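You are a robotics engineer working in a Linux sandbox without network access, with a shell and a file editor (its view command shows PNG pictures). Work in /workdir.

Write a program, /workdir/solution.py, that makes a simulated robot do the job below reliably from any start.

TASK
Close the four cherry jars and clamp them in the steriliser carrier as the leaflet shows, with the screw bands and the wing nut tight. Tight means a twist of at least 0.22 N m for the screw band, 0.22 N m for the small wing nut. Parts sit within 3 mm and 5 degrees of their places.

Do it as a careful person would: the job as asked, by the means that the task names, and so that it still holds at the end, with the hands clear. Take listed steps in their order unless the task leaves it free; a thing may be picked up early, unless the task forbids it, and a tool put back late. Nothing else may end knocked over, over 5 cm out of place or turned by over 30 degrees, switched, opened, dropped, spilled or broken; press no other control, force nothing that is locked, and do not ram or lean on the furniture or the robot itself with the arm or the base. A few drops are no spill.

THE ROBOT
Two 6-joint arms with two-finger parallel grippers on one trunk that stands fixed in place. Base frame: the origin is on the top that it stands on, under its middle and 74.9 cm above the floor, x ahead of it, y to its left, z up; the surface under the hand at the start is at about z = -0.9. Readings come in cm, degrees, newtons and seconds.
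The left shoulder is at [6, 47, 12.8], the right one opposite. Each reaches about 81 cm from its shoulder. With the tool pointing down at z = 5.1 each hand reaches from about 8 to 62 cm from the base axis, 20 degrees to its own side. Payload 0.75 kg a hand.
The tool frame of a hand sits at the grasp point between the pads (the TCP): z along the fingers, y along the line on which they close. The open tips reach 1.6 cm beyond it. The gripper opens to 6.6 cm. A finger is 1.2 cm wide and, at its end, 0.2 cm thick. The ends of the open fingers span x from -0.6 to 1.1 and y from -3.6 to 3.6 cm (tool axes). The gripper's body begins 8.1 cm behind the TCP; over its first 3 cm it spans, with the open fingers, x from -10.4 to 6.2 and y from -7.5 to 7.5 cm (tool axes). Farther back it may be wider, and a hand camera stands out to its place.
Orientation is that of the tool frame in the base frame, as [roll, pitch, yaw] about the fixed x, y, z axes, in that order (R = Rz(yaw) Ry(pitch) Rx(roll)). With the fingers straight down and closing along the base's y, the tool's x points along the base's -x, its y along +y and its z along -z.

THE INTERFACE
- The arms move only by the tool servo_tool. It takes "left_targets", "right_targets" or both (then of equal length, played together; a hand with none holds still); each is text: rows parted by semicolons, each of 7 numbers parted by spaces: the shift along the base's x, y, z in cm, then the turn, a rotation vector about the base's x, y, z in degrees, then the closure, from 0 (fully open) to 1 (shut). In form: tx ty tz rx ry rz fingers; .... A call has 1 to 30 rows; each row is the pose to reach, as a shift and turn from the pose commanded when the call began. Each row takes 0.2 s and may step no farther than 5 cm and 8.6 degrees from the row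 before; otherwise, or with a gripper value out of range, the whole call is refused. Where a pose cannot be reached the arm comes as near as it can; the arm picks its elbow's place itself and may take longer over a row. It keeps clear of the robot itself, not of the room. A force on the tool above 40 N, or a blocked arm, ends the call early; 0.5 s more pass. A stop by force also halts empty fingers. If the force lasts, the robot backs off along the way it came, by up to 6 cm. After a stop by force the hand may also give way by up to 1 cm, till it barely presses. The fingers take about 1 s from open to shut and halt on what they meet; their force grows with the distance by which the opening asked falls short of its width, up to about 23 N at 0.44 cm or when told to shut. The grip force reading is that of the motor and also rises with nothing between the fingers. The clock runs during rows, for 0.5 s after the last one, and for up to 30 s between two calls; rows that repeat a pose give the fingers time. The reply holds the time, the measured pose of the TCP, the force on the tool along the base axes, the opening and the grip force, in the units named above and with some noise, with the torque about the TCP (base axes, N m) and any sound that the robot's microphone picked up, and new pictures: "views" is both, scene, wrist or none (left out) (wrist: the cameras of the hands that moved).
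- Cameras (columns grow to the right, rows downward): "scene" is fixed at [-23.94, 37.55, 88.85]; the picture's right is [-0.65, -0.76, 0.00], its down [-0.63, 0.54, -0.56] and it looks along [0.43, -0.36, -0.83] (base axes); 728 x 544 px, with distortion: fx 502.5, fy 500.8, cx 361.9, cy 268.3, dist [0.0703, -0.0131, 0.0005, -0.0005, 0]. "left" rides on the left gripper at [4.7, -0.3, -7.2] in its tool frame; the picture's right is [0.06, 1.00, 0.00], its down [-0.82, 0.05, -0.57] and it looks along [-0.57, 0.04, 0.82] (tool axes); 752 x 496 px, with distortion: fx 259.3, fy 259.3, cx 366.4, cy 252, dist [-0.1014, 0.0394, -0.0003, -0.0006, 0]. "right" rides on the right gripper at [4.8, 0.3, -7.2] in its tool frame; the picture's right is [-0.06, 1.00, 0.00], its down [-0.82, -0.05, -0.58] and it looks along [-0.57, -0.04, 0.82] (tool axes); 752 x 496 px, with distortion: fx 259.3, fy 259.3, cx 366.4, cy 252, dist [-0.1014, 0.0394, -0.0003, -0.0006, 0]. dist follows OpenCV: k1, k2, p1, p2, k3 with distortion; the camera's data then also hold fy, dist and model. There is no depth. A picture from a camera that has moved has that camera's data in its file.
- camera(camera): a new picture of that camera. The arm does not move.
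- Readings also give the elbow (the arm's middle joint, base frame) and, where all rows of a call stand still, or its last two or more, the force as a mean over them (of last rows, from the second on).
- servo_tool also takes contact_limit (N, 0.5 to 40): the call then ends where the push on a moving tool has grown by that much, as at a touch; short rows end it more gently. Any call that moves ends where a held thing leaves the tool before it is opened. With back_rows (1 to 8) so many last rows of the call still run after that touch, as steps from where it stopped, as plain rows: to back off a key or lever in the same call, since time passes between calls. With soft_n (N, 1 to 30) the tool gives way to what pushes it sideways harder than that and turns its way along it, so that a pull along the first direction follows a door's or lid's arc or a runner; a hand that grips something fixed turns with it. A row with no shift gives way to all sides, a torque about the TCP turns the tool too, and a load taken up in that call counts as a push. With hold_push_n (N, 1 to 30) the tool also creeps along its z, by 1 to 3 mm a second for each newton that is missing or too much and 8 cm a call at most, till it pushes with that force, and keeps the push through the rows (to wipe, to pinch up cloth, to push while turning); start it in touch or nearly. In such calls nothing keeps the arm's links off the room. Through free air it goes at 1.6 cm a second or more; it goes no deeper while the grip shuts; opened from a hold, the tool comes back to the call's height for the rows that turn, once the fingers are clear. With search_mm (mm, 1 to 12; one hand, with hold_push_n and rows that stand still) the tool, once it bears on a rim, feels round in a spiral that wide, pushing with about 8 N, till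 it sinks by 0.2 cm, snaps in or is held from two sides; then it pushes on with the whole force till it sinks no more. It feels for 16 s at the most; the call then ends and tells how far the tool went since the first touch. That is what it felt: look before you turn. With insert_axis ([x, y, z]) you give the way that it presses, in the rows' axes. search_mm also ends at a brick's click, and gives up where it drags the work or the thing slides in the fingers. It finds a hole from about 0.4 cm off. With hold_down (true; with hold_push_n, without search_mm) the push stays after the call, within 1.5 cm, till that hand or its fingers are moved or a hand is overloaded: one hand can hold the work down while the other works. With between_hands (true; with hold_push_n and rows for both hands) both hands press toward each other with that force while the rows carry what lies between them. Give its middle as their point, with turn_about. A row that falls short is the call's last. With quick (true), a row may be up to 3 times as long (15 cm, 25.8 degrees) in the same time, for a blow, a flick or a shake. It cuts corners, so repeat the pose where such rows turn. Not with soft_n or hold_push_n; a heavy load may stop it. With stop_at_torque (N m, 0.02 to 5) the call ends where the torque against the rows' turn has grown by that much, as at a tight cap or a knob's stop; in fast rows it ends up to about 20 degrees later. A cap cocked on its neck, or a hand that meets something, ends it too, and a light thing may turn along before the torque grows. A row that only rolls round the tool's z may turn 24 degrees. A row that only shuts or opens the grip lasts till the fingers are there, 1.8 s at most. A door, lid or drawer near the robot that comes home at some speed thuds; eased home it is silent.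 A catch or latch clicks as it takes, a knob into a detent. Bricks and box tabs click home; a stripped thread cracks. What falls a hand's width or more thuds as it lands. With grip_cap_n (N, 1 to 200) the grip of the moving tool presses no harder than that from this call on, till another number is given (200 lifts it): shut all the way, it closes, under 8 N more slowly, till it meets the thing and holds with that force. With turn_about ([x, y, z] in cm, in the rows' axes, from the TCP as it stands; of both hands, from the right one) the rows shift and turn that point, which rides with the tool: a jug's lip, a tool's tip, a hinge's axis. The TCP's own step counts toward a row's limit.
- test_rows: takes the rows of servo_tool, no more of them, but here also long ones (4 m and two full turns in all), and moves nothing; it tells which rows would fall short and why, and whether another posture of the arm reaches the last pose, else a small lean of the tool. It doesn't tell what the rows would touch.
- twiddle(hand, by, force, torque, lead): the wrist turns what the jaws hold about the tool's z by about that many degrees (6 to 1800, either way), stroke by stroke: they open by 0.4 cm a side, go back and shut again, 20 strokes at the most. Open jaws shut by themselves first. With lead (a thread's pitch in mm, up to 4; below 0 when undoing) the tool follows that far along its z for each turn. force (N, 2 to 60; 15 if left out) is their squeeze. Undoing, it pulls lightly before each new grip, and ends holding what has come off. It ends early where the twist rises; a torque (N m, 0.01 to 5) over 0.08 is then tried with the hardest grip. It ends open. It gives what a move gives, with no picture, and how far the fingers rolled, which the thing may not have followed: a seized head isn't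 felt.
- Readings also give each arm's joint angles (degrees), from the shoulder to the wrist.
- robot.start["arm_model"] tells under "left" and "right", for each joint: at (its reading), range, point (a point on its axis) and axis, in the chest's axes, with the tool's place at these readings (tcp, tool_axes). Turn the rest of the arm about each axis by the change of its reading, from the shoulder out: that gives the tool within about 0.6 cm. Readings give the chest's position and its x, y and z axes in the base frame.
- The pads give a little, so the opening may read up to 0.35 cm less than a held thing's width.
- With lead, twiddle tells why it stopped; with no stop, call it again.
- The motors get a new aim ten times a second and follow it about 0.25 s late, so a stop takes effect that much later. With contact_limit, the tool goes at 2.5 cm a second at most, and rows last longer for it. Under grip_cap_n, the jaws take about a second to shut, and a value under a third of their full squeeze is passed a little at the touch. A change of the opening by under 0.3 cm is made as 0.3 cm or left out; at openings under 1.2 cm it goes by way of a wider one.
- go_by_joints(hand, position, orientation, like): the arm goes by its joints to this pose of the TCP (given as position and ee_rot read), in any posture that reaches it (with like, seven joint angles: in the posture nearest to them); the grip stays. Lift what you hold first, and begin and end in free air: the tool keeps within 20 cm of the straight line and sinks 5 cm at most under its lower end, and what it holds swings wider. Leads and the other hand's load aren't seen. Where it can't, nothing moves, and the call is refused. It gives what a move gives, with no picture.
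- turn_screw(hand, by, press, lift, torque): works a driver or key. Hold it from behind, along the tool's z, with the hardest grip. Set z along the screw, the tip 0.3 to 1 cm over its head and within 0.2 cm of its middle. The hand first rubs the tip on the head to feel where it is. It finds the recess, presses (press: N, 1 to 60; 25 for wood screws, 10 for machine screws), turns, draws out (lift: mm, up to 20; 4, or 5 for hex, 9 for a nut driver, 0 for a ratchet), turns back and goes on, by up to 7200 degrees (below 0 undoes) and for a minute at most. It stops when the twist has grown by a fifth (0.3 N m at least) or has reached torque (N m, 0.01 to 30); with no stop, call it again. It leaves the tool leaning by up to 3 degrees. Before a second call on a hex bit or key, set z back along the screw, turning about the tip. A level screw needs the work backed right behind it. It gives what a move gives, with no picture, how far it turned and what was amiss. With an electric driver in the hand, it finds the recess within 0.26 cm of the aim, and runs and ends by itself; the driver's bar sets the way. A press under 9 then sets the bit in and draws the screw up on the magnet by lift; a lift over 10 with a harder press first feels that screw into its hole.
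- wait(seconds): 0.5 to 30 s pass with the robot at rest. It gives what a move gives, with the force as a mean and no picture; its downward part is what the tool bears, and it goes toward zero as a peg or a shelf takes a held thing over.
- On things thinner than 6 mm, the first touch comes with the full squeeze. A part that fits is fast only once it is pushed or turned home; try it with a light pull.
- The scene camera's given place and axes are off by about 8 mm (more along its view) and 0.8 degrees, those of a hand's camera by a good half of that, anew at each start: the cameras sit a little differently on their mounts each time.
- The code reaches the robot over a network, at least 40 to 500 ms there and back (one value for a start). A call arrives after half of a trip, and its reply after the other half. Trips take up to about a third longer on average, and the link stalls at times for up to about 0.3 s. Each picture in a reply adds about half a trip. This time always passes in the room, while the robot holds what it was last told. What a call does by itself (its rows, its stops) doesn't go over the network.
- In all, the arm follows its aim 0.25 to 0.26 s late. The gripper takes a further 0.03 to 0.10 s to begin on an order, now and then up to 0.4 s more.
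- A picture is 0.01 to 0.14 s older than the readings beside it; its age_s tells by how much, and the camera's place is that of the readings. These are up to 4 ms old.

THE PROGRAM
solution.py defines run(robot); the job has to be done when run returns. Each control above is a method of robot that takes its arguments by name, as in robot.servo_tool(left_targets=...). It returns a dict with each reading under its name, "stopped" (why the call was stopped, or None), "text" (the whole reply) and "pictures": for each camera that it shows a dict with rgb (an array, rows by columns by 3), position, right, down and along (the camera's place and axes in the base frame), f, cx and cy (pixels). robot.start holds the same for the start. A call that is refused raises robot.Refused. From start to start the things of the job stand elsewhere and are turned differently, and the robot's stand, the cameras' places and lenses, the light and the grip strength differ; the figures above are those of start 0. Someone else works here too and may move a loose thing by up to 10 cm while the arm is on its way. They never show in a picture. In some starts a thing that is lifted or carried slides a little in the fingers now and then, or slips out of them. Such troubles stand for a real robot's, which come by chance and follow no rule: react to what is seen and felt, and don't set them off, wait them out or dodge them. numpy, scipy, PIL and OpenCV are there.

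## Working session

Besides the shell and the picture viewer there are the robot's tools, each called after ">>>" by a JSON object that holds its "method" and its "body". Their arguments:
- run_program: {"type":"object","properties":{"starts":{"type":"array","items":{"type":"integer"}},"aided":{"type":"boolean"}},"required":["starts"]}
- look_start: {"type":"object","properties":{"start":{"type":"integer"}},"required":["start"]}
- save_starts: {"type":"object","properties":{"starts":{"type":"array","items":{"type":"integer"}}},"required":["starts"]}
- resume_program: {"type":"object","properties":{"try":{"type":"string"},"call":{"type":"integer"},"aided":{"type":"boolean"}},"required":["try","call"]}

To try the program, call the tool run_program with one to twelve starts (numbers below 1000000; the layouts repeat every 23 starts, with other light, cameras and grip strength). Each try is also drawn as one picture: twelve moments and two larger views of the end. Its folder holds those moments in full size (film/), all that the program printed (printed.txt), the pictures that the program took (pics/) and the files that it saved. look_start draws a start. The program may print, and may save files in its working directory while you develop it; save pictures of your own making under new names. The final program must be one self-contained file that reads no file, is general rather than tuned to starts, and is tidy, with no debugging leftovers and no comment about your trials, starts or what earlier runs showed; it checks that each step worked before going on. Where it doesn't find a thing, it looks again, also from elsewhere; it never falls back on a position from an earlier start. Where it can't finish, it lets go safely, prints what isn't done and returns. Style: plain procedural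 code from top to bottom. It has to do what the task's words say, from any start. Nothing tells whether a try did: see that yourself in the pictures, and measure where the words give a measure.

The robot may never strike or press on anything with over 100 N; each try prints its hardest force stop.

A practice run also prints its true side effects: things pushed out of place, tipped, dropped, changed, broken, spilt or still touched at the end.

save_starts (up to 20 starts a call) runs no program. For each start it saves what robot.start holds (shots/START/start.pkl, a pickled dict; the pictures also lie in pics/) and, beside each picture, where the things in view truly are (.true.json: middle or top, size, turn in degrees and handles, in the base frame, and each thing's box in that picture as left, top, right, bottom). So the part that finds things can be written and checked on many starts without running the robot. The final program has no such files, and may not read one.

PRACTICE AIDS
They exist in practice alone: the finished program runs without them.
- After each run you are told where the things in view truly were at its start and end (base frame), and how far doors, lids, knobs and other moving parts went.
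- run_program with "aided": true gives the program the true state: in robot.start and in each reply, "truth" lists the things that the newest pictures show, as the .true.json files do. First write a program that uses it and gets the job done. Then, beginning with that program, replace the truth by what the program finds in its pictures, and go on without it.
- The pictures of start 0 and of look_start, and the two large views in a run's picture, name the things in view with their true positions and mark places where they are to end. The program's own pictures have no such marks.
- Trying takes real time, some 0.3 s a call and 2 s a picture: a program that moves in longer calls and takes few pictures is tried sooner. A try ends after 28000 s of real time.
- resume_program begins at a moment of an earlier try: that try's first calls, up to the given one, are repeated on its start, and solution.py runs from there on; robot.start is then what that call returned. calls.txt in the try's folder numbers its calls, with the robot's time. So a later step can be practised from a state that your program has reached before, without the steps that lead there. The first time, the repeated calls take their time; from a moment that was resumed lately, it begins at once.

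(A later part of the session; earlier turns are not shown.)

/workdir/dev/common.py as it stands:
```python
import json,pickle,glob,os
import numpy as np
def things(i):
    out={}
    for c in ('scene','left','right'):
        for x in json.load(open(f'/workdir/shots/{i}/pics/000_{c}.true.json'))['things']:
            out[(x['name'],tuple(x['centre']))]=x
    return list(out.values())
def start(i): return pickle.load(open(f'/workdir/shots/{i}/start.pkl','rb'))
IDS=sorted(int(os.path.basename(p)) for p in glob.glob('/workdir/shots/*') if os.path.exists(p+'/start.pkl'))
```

```bash
cd /workdir; python3 -c "
import pickle
L=pickle.load(open('runs/004_start0/log.pkl','rb'))
base=set(L[0].keys())
for i,d in enumerate(L):
    ex={k:v for k,v in d.items() if k not in base and k!='cmd' and 'allow' not in k}
    if ex or i in (2,3,10,11,12,17,18,27):
        h=d.get('cmd',['left'])[0]
        print(i,d['tag'],d.get(h+'_joint angles'),d.get(h+'_position'),d.get('cmd',[0,0])[1],ex)
"
cat > dev/mont.py <<'E'
import sys,cv2,numpy as np
def mont(fs,cols=2,scale=1.0,out='/workdir/v/a.png'):
    ims=[cv2.imread(f) if isinstance(f,str) else f for f in fs]
    h=max(i.shape[0] for i in ims); w=max(i.shape[1] for i in ims)
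    ims=[cv2.copyMakeBorder(i,0,h-i.shape[0],0,w-i.shape[1],0) for i in ims]
    for f,i in zip(fs,ims):
        if isinstance(f,str): cv2.putText(i,f.split('/')[-1],(5,h-8),0,.6,(0,255,255),2)
    while len(ims)%cols: ims.append(np.zeros_like(ims[0]))
    m=np.vstack([np.hstack(ims[i:i+cols]) for i in range(0,len(ims),cols)])
    if scale!=1: m=cv2.resize(m,None,fx=scale,fy=scale,interpolation=cv2.INTER_AREA if scale<1 else cv2.INTER_CUBIC)
    cv2.imwrite(out,m)
if __name__=='__main__': mont(sys.argv[3:],int(sys.argv[1]),float(sys.argv[2]))
E
cd runs/004_start0/pics; ls *.png | tr '\n' ' '; python3 /workdir/dev/mont.py 2 1 $(ls *_left.png | sed -n '2p;4p;6p;8p;12p;14p')
```

```text
2 car_via [55.3, 35.1, 0.0, 46.0, 4.2, 102.8, -58.1] [33.48, 4.76, 18.71] [33.36748467  4.49544804 18.64074301] {}
3 car [58.3, 52.0, 0.0, 16.1, 1.1, 120.3, -109.3] [33.18, 2.4, 18.04] [32.97530472  0.11483633 17.61872028] {'left hand out of reach, approached as far as the arm can': 'row 8 (row 8: the arm is stretched; short by 0.5 cm and 8.0 degrees)'}
10 car [66.9, 29.8, 0.0, 52.1, 7.6, 101.0, 158.8] [22.73, 1.16, 20.38] [22.38545022 -1.24252401 19.90275566] {}
11 car [64.9, 29.8, 0.0, 52.3, 6.1, 98.9, 174.8] [25.02, 1.35, 20.11] [27.05399904  0.09736985 20.32893004] {'left hand out of reach, approached as far as the arm can': 'row 4 (row 4: joint 6 at its end (1 is at the shoulder); short by 0.5 cm and 8.0 degrees)'}
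12 fing [74.0, 22.3, 0.0, 71.3, -4.1, 95.4, 97.9] [19.4, 5.38, 16.72] [21.3  3.9 17. ] {'left_mean force': [1.73, -6.98, 0.66], 'right_mean force': [3.2, 2.38, 2.96]}
13 fing [74.0, 22.3, 0.0, 71.3, -4.1, 95.4, 97.9] [19.4, 5.39, 16.71] [21.3  3.9 17. ] {'left_mean force': [2.26, -7.8, 1.14], 'right_mean force': [3.48, 2.49, 2.63]}
14 fing [74.0, 22.3, 0.0, 71.3, -4.1, 95.4, 97.8] [19.4, 5.39, 16.71] [21.3  3.9 17. ] {'left_mean force': [2.25, -7.98, 1.14], 'right_mean force': [3.2, 2.34, 2.71]}
15 fing [74.0, 22.3, 0.0, 71.4, -4.1, 95.4, 97.8] [19.4, 5.4, 16.71] [21.3  3.9 17. ] {'left_mean force': [2.29, -8.03, 0.96], 'right_mean force': [3.27, 2.36, 2.66]}
16 fing [74.0, 22.3, 0.0, 71.4, -4.1, 95.4, 97.6] [19.39, 5.4, 16.7] [21.3  3.9 17. ] {'left_mean force': [1.52, -5.45, 0.26], 'right_mean force': [3.25, 2.25, 2.66]}
17 ws_via [61.2, 31.3, 0.0, 49.9, -7.4, 96.1, -27.3] [32.96, 3.35, 20.1] [34.97307692  1.65       19.81924012] {}
18 ws [53.2, 51.5, 0.0, 11.8, -1.4, 109.4, -94.4] [40.25, 2.04, 20.51] [45.          0.         21.88668287] {'left hand out of reach, approached as far as the arm can': 'row 9 (row 9: the arm is stretched; short by 1.0 cm and 7.0 degrees)'}
27 car [65.9, 52.1, 0.0, 15.7, 4.7, 115.9, 134.1] [26.6, 2.7, 18.0] [26.25169058 12.09210385 16.35140821] {'right hand out of reach, approached as far as the arm can': 'row 14 (row 14: the arm is stretched; short by 0.9 cm and 1.0 degrees)'}
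37 fing [69.8, 17.3, 0.0, 74.9, -1.3, 88.4, 53.5] [21.72, -5.47, 18.53] [21.3  3.9 17. ] {'left_mean force': [2.58, -1.33, 2.34], 'right_mean force': [2.87, 7.25, 2.0]}
38 fing [69.8, 17.3, 0.0, 74.9, -1.3, 88.4, 53.5] [21.71, -5.5, 18.53] [21.3  3.9 17. ] {'left_mean force': [2.42, -1.52, 2.32], 'right_mean force': [2.05, 5.17, 0.67]}
39 fing [69.8, 17.1, 0.0, 75.3, -1.2, 88.1, 53.5] [21.66, -5.54, 18.51] [21.3  3.9 17. ] {'left_mean force': [2.39, -1.53, 2.27], 'right_mean force': [1.74, 4.76, 0.67]}
40 fing [69.8, 17.1, 0.0, 75.3, -1.2, 88.2, 53.5] [21.65, -5.57, 18.51] [21.3  3.9 17. ] {'left_mean force': [2.67, -1.43, 2.31], 'right_mean force': [2.09, 4.89, 0.51]}
41 fing [69.8, 17.1, 0.0, 75.3, -1.3, 88.2, 53.5] [21.69, -5.58, 18.51] [21.3  3.9 17. ] {'left_mean force': [2.64, -1.56, 2.37], 'right_mean force': [1.9, 4.38, 0.45]}
52 cam None None 0 {'taken': ''}
000_left.png 000_right.png 000_scene.png 004_left.png 005_left.png 006_left.png 008_left.png 009_left.png 010_left.png 012_left.png 013_left.png 014_left.png 016_left.png 017_left.png 019_left.png 020_left.png 021_left.png 024_left.png 026_left.png 027_left.png 028_left.png 030_left.png 031_left.png 032_left.png 034_left.png 035_left.png 035_scene.png 036_right.png 037_right.png 039_right.png 040_right.png 041_right.png 043_right.png 044_right.png 045_right.png 047_right.png 050_right.png 051_right.png 053_right.png 054_right.png 055_right.png 058_right.png 060_right.png 061_right.png 062_right.png 064_right.png 065_right.png 066_right.png 067_right.png 069_right.png 069_scene.png 070_left.png 
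```

View /workdir/v/a.png

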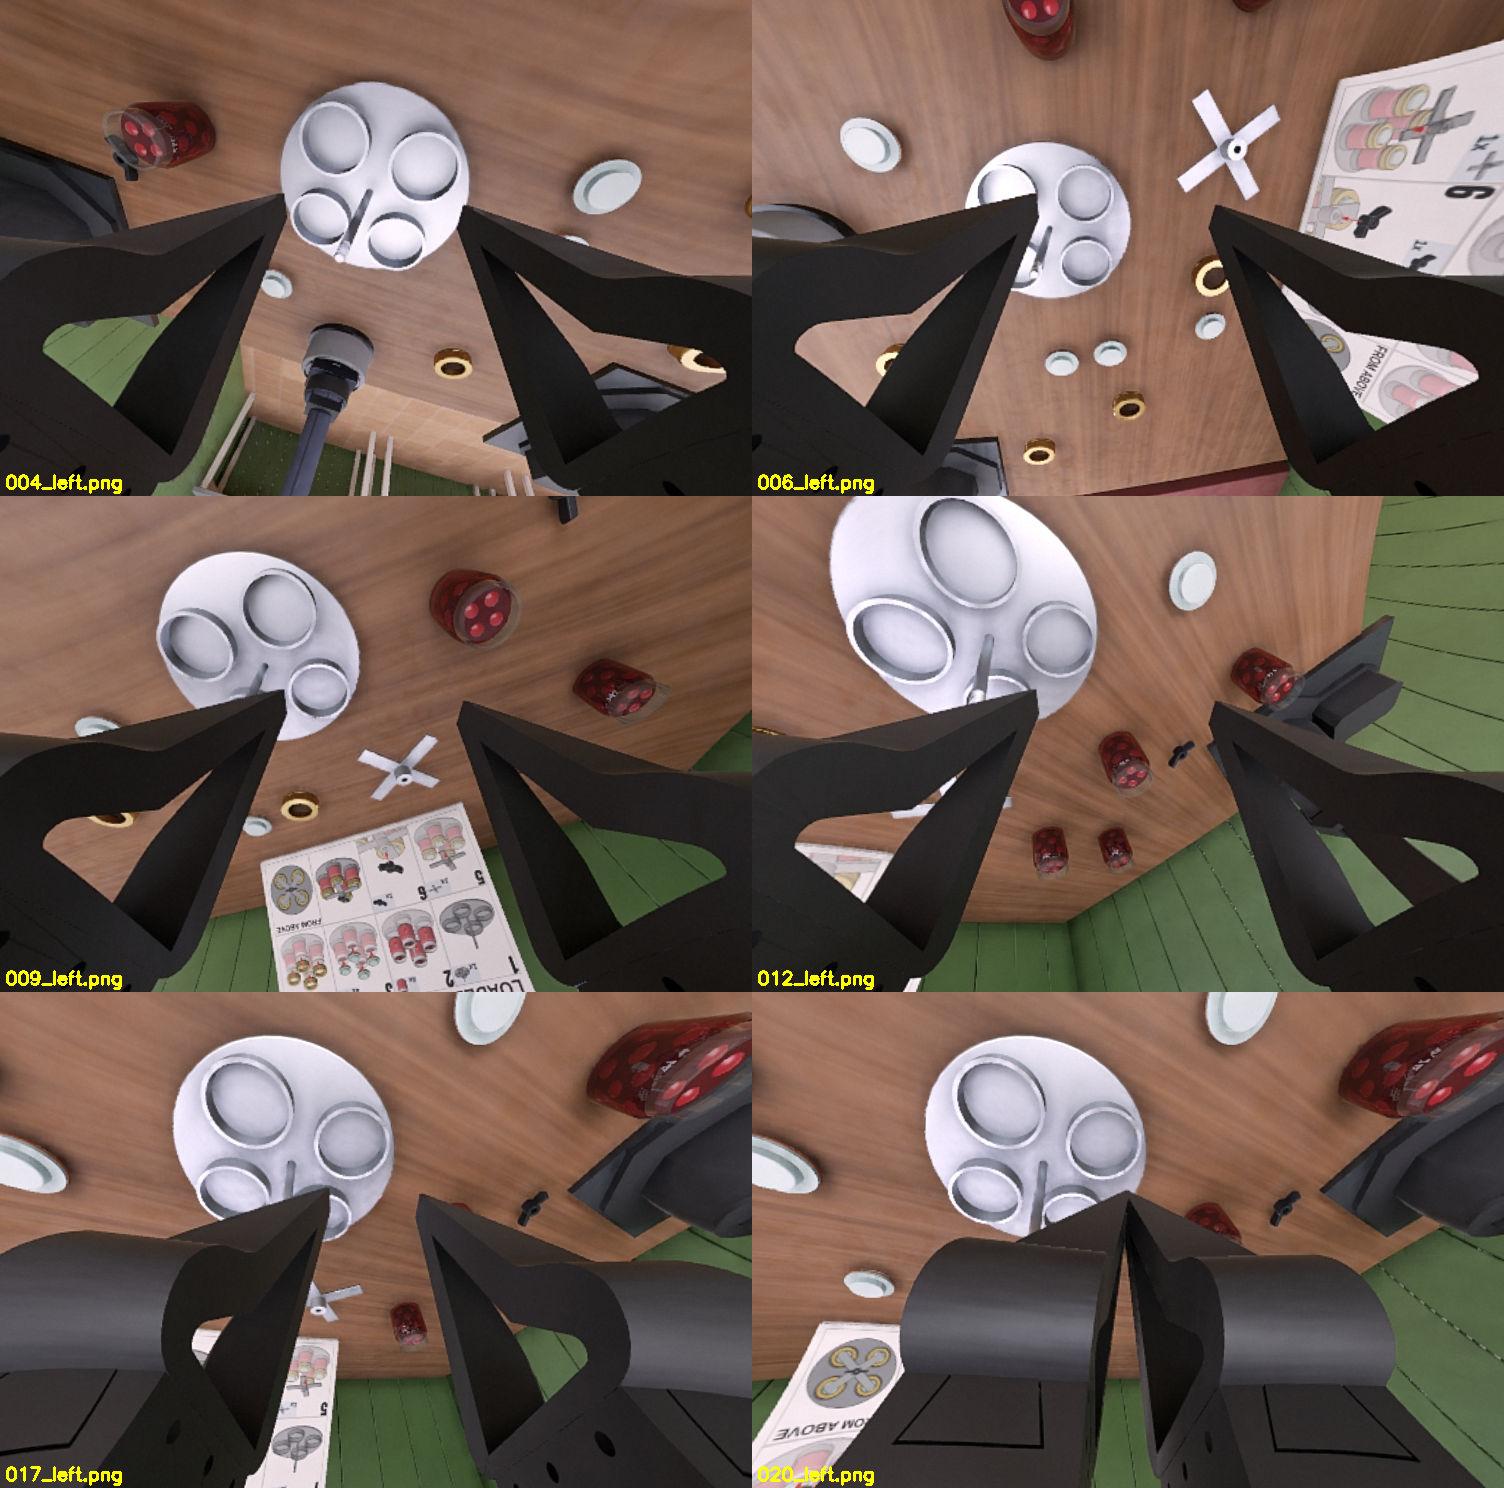

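```bash
cd /workdir/dev; python3 -c "
from common import *
from mont import *
out=[]
for c in ('left','right'):
    ims=np.array([start(i)['pictures'][c]['rgb'] for i in IDS])
    dark=(ims.max(3)<70)&(ims.max(3).astype(int)-ims.min(3)<14)
    out.append(cv2.applyColorMap((dark.mean(0)*255).astype(np.uint8),cv2.COLORMAP_JET))
    print([(start(i)['pictures'][c]['cx'],start(i)['pictures'][c]['dist'][0]) for i in IDS[:3]])
mont(out+['../shots/1/pics/000_right.png','../shots/21/pics/000_right.png'])
"
```

```text
[(366.4, np.float64(-0.1014)), (366.4, np.float64(-0.1014)), (366.4, np.float64(-0.1014))]
[(366.4, np.float64(-0.1014)), (366.4, np.float64(-0.1014)), (366.4, np.float64(-0.1014))]
```

View /workdir/v/a.png

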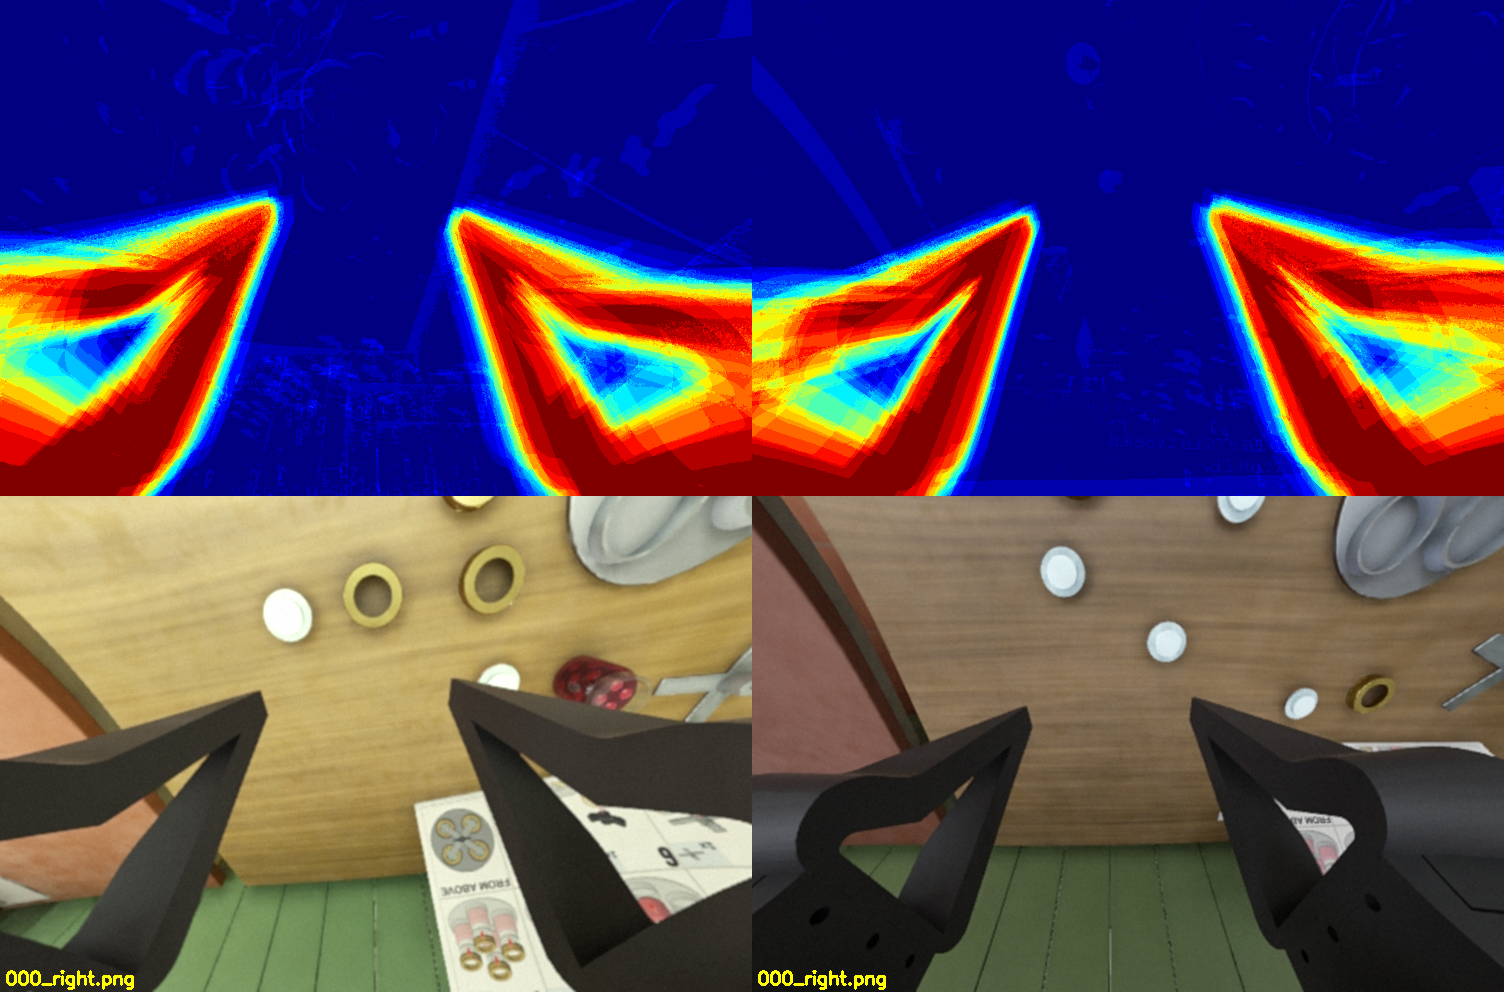

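```bash
cd /workdir/dev; python3 -c "
from common import *
from scipy.spatial.transform import Rotation as Rot
np.set_printoptions(precision=2,suppress=True,linewidth=200)
for i in IDS[:8]+[21]:
    d=start(i); s=''
    for h in ('left','right'):
        R=Rot.from_euler('xyz',d[h+'_ee_rot'],degrees=True).as_matrix(); p=np.array(d[h+'_position']); c=d['pictures'][h]
        Rc=np.array([c['right'],c['down'],c['along']]).T
        s+=str(R.T@(c['position']-p))+str(Rot.from_matrix(R.T@Rc).as_euler('xyz',degrees=True))+' %.2f '%d[h+'_grip_width']
    print(i,s)
import cv2
from mont import *
P='../runs/004_start0/pics/'
def g(f):
    im=cv2.imread(P+f); return ((im/255.)**0.6*255).astype(np.uint8)[150:]
mont([g('014_left.png'),g('021_left.png'),g('016_left.png'),g('019_left.png')],2,1.2)
"
```

```text
0 [ 4.65 -0.32 -7.19][-34.98  -0.09  86.63] 6.60 [ 4.62  0.38 -7.04][-35.04  -0.18  93.5 ] 6.60 
1 [ 4.49 -0.32 -6.91][-35.06   0.04  86.54] 6.61 [ 4.6   0.37 -7.03][-35.07   0.08  93.44] 6.61 
2 [ 4.66 -0.33 -7.18][-35.03   0.1   86.55] 6.59 [ 4.64  0.39 -7.03][-35.04   0.08  93.45] 6.59 
3 [ 4.65 -0.34 -7.16][-35.12   0.07  86.59] 6.60 [ 4.62  0.4  -7.01][-35.15   0.12  93.4 ] 6.60 
4 [ 4.63 -0.34 -7.17][-35.11   0.05  86.65] 6.60 [ 4.63  0.39 -7.02][-35.08   0.03  93.48] 6.60 
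6 [ 4.65 -0.32 -7.19][-35.07  -0.05  86.57] 6.59 [ 4.61  0.4  -7.01][-35.09  -0.07  93.49] 6.59 
7 [ 4.65 -0.33 -7.18][-35.1    0.03  86.54] 6.59 [ 4.38  0.38 -6.71][-35.05   0.02  93.42] 6.59 
8 [ 4.66 -0.32 -7.19][-35.06  -0.02  86.65] 6.61 [ 4.6   0.38 -7.02][-34.98  -0.08  93.49] 6.61 
21 [ 4.63 -0.32 -7.2 ][-35.1    0.01  86.5 ] 6.60 [ 4.6   0.36 -7.01][-35.13  -0.03  93.34] 6.60 
```

View /workdir/v/a.png

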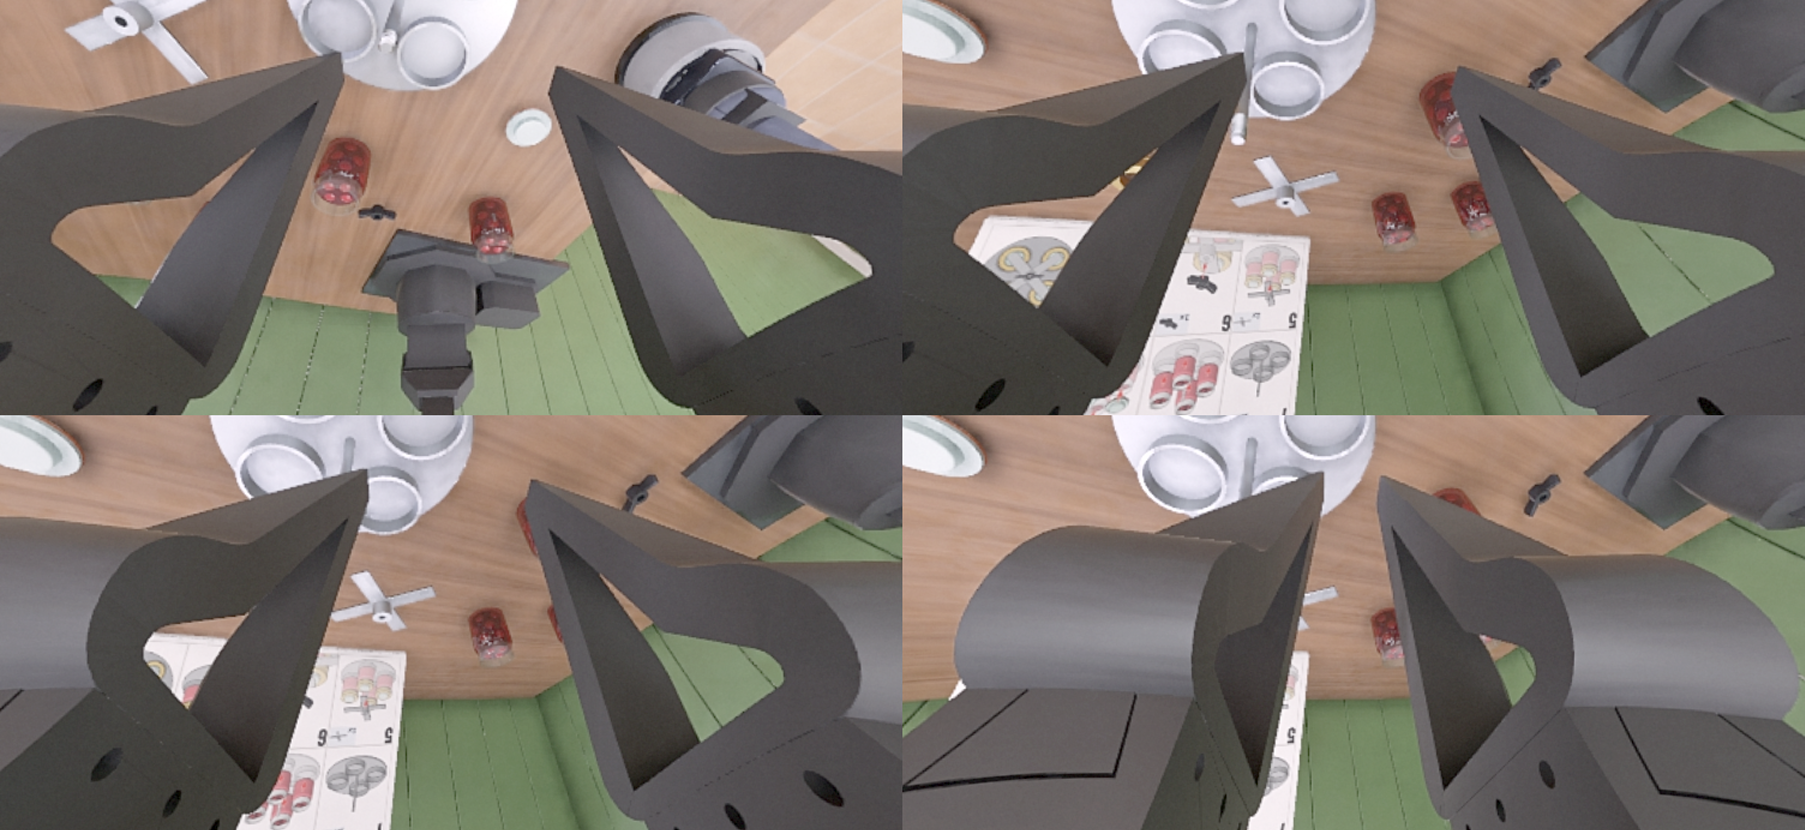

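```bash
cd /workdir/dev; cat > vis0.py <<'E'
import numpy as np, cv2
from scipy.spatial.transform import Rotation as Rot
from scipy.optimize import least_squares
np.set_printoptions(precision=2,suppress=True,linewidth=200)
def frame(p=(0,0,0),rv=(0,0,0)):
    T=np.eye(4); T[:3,:3]=cv2.Rodrigues(np.radians(np.array(rv,float)))[0]; T[:3,3]=p; return T
def unframe(T): return np.r_[T[:3,3],Rot.from_matrix(T[:3,:3]).as_rotvec(degrees=True)]
inv=np.linalg.inv
def apply(T,p): return p@T[:3,:3].T+T[:3,3]
def camT(pic):
    T=np.eye(4); T[:3,:3]=Rot.from_matrix(np.array([pic['right'],pic['down'],pic['along']]).T).as_matrix(); T[:3,3]=pic['position']; return T
def toolT(d,h):
    T=np.eye(4); T[:3,:3]=Rot.from_euler('xyz',d[h+'_ee_rot'],degrees=True).as_matrix(); T[:3,3]=d[h+'_position']; return T
def project(pic,P):
    z=np.maximum(P[...,2],0.05); x=P[...,0]/z; y=P[...,1]/z
    k1,k2,p1,p2,k3=pic['dist']; r2=np.minimum(x*x+y*y,4.5 if k2>0 else 2)
    k=1+r2*(k1+r2*(k2+r2*k3))
    return np.stack([pic['cx']+pic['f']*(x*k+2*p1*x*y+p2*(r2+2*x*x)),pic['cy']+pic['fy']*(y*k+p1*(r2+2*y*y)+2*p2*x*y)],-1)
def rays(pic,uv):
    K=np.array([[pic['f'],0,pic['cx']],[0,pic['fy'],pic['cy']],[0,0,1]])
    xy=cv2.undistortPointsIter(np.array(uv,float).reshape(-1,1,2),K,np.array(pic['dist']),None,None,(3,50,1e-6)).reshape(-1,2)
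    return np.c_[xy,np.ones(len(xy))]
def prep(pic):
    if 'gx' not in pic:
        im=cv2.GaussianBlur(pic['rgb'].astype(np.float32),(0,0),0.7)
        pic['gx']=cv2.Scharr(im,-1,1,0)/32; pic['gy']=cv2.Scharr(im,-1,0,1)/32
    return pic
def measure(pic,uv,n,L,floor=2.5):
    im=pic.get('sm')
    if im is None: im=pic['sm']=cv2.GaussianBlur(pic['rgb'],(0,0),0.6)
    im=im.astype(np.float32)
    s=np.arange(-L-1.5,L+1.51,0.5); t=np.c_[-n[:,1],n[:,0]]
    prof=0
    for o in (-1.5,0,1.5):
        q=(uv[:,None]+s[None,:,None]*n[:,None]+o*t[:,None]).astype(np.float32)
        prof=prof+cv2.remap(im,q[...,0],q[...,1],cv2.INTER_CUBIC,borderMode=cv2.BORDER_REPLICATE)/3
    g=np.sqrt(((prof[:,2:]-prof[:,:-2])**2).mean(2)); s=s[1:-1]
    a,b,c=g[:,:-2],g[:,1:-1],g[:,2:]; s=s[1:-1]
    sc=np.where((b>=a)&(b>c)&(b>floor),np.sqrt(b)*np.exp(-0.5*(s/(0.6*L))**2),0)
    k=sc.argmax(1); i=np.arange(len(uv)); a,b,c=a[i,k],b[i,k],c[i,k]
    off=s[k]+0.25*(a-c)/np.minimum(a-2*b+c,-1e-6)
    w=np.where(sc[i,k]>0,np.minimum(b/12,1),0)
    return np.where(w>0,off,0),w
def hidden(P,eye,tubes):
    d=eye-P; d1=d/np.linalg.norm(d,axis=1)[:,None]; P=P+0.08*d1
    out=np.zeros(len(P),bool); dz=np.where(abs(d[:,2])<1e-6,1e-6,d[:,2])
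    for x,y,ri,ro,z0,z1 in tubes:
        ta,tb=(z0-P[:,2])/dz,(z1-P[:,2])/dz
        lo,hi=np.maximum(np.minimum(ta,tb),0),np.minimum(np.maximum(ta,tb),1)
        q=P[:,:2]-(x,y); e=d[:,:2]
        rad=lambda t:np.linalg.norm(q+t[:,None]*e,axis=1)
        tm=np.clip(-(q*e).sum(1)/((e*e).sum(1)+1e-9),lo,hi)
        out|=(hi>lo)&(rad(tm)<ro-0.01)&(np.maximum(rad(lo),rad(hi))>ri+0.01)
    return out
def circle(x,y,r,z,eye,kind,n):
    """kind: 'top' any; 'near' only the half facing the eye; 'far' only the far half"""
    a=np.linspace(0,2*np.pi,n,endpoint=False); u=np.c_[np.cos(a),np.sin(a),0*a]
    P=u*r+(x,y,z); T=np.c_[-u[:,1],u[:,0],0*a]
    f=((eye-P)*u).sum(1)
    k=np.ones(n,bool) if kind=='all' else f>0 if kind=='near' else f<0
    return P[k],T[k],u[k]
def finger_mask(rgb):
    m=np.zeros(rgb.shape[:2],np.uint8)
    cv2.fillPoly(m,[np.array([[0,225],[295,180],[300,230],[215,496],[0,496]]),np.array([[752,225],[440,180],[440,230],[510,496],[752,496]])],1)
    return m
def inside(pic,uv,m=5):
    H,W=pic['rgb'].shape[:2]
    ok=(uv[:,0]>m)&(uv[:,0]<W-1-m)&(uv[:,1]>m)&(uv[:,1]<H-1-m)
    if 'mask' in pic:
        q=np.clip(uv,0,[W-1,H-1]).astype(int); ok&=pic['mask'][q[:,1],q[:,0]]==0
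    return ok
def normals(pic,T,P,Tn):
    Q=apply(T,P); uv=project(pic,Q); t=project(pic,apply(T,P+0.01*Tn))-uv
    t/=np.linalg.norm(t,axis=1)[:,None]+1e-12
    return uv,np.c_[t[:,1],-t[:,0]],inside(pic,uv)&(Q[:,2]>0.5)
def draw(pic,sets,box=None,z=2):
    im=pic['rgb'][...,::-1]
    x0,y0,x1,y1=box or (0,0,im.shape[1],im.shape[0])
    im=cv2.warpAffine(im,np.array([[z,0,(0.5-x0)*z-0.5],[0,z,(0.5-y0)*z-0.5]]),(int((x1-x0)*z),int((y1-y0)*z)),flags=cv2.INTER_CUBIC)
    for uv,c in sets:
        for u in uv:
            q=((u-(x0,y0)+0.5)*z-0.5)
            if abs(q).max()<1e4: cv2.circle(im,(int(q[0]*16),int(q[1]*16)),12,c,-1,cv2.LINE_AA,4)
    return im
E
cat > t1.py <<'E'
from common import *
from vis0 import *
from mont import mont
L=pickle.load(open('../runs/004_start0/log.pkl','rb'))
th=things(0); z0=-0.9
def circles(n):
    if 'carrier' in n:
        return [(0,0,9.75,0.4)]+[(a*4.2,b*4.2,r,1.9) for a in (1,-1) for b in (1,-1) for r in (3.0,3.3)]+[(0,0,.4,12.5)]
    if 'stopper' in n: return [(0,0,2.5,1.1),(0,0,1.55,1.9)]
    if 'band' in n: return [(0,0,2.8,1.65),(0,0,1.85,1.65)]
    if 'jar' in n: return [(0,0,2.5,7.2),(0,0,2.8,0)]
    return []
out=[]
for i,h in ((3,'left'),(7,'left'),(10,'left'),(28,'right'),(31,'right'),(34,'right')):
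    pic=L[i]['pictures'][h]; C=camT(pic); sets=[]
    for t in th:
        T=inv(C)@frame([*t['centre'][:2],z0],[0,0,t['yaw']])
        for c in circles(t['name']):
            P,Tn,_=circle(*c,inv(T)[:3,3],'all',40); uv,n,ok=normals(pic,T,P,Tn); sets.append((uv[ok],(0,255,0)))
    out.append(draw(pic,sets,z=1))
mont(out)
E
python3 t1.py
```

```text
(no output)
```

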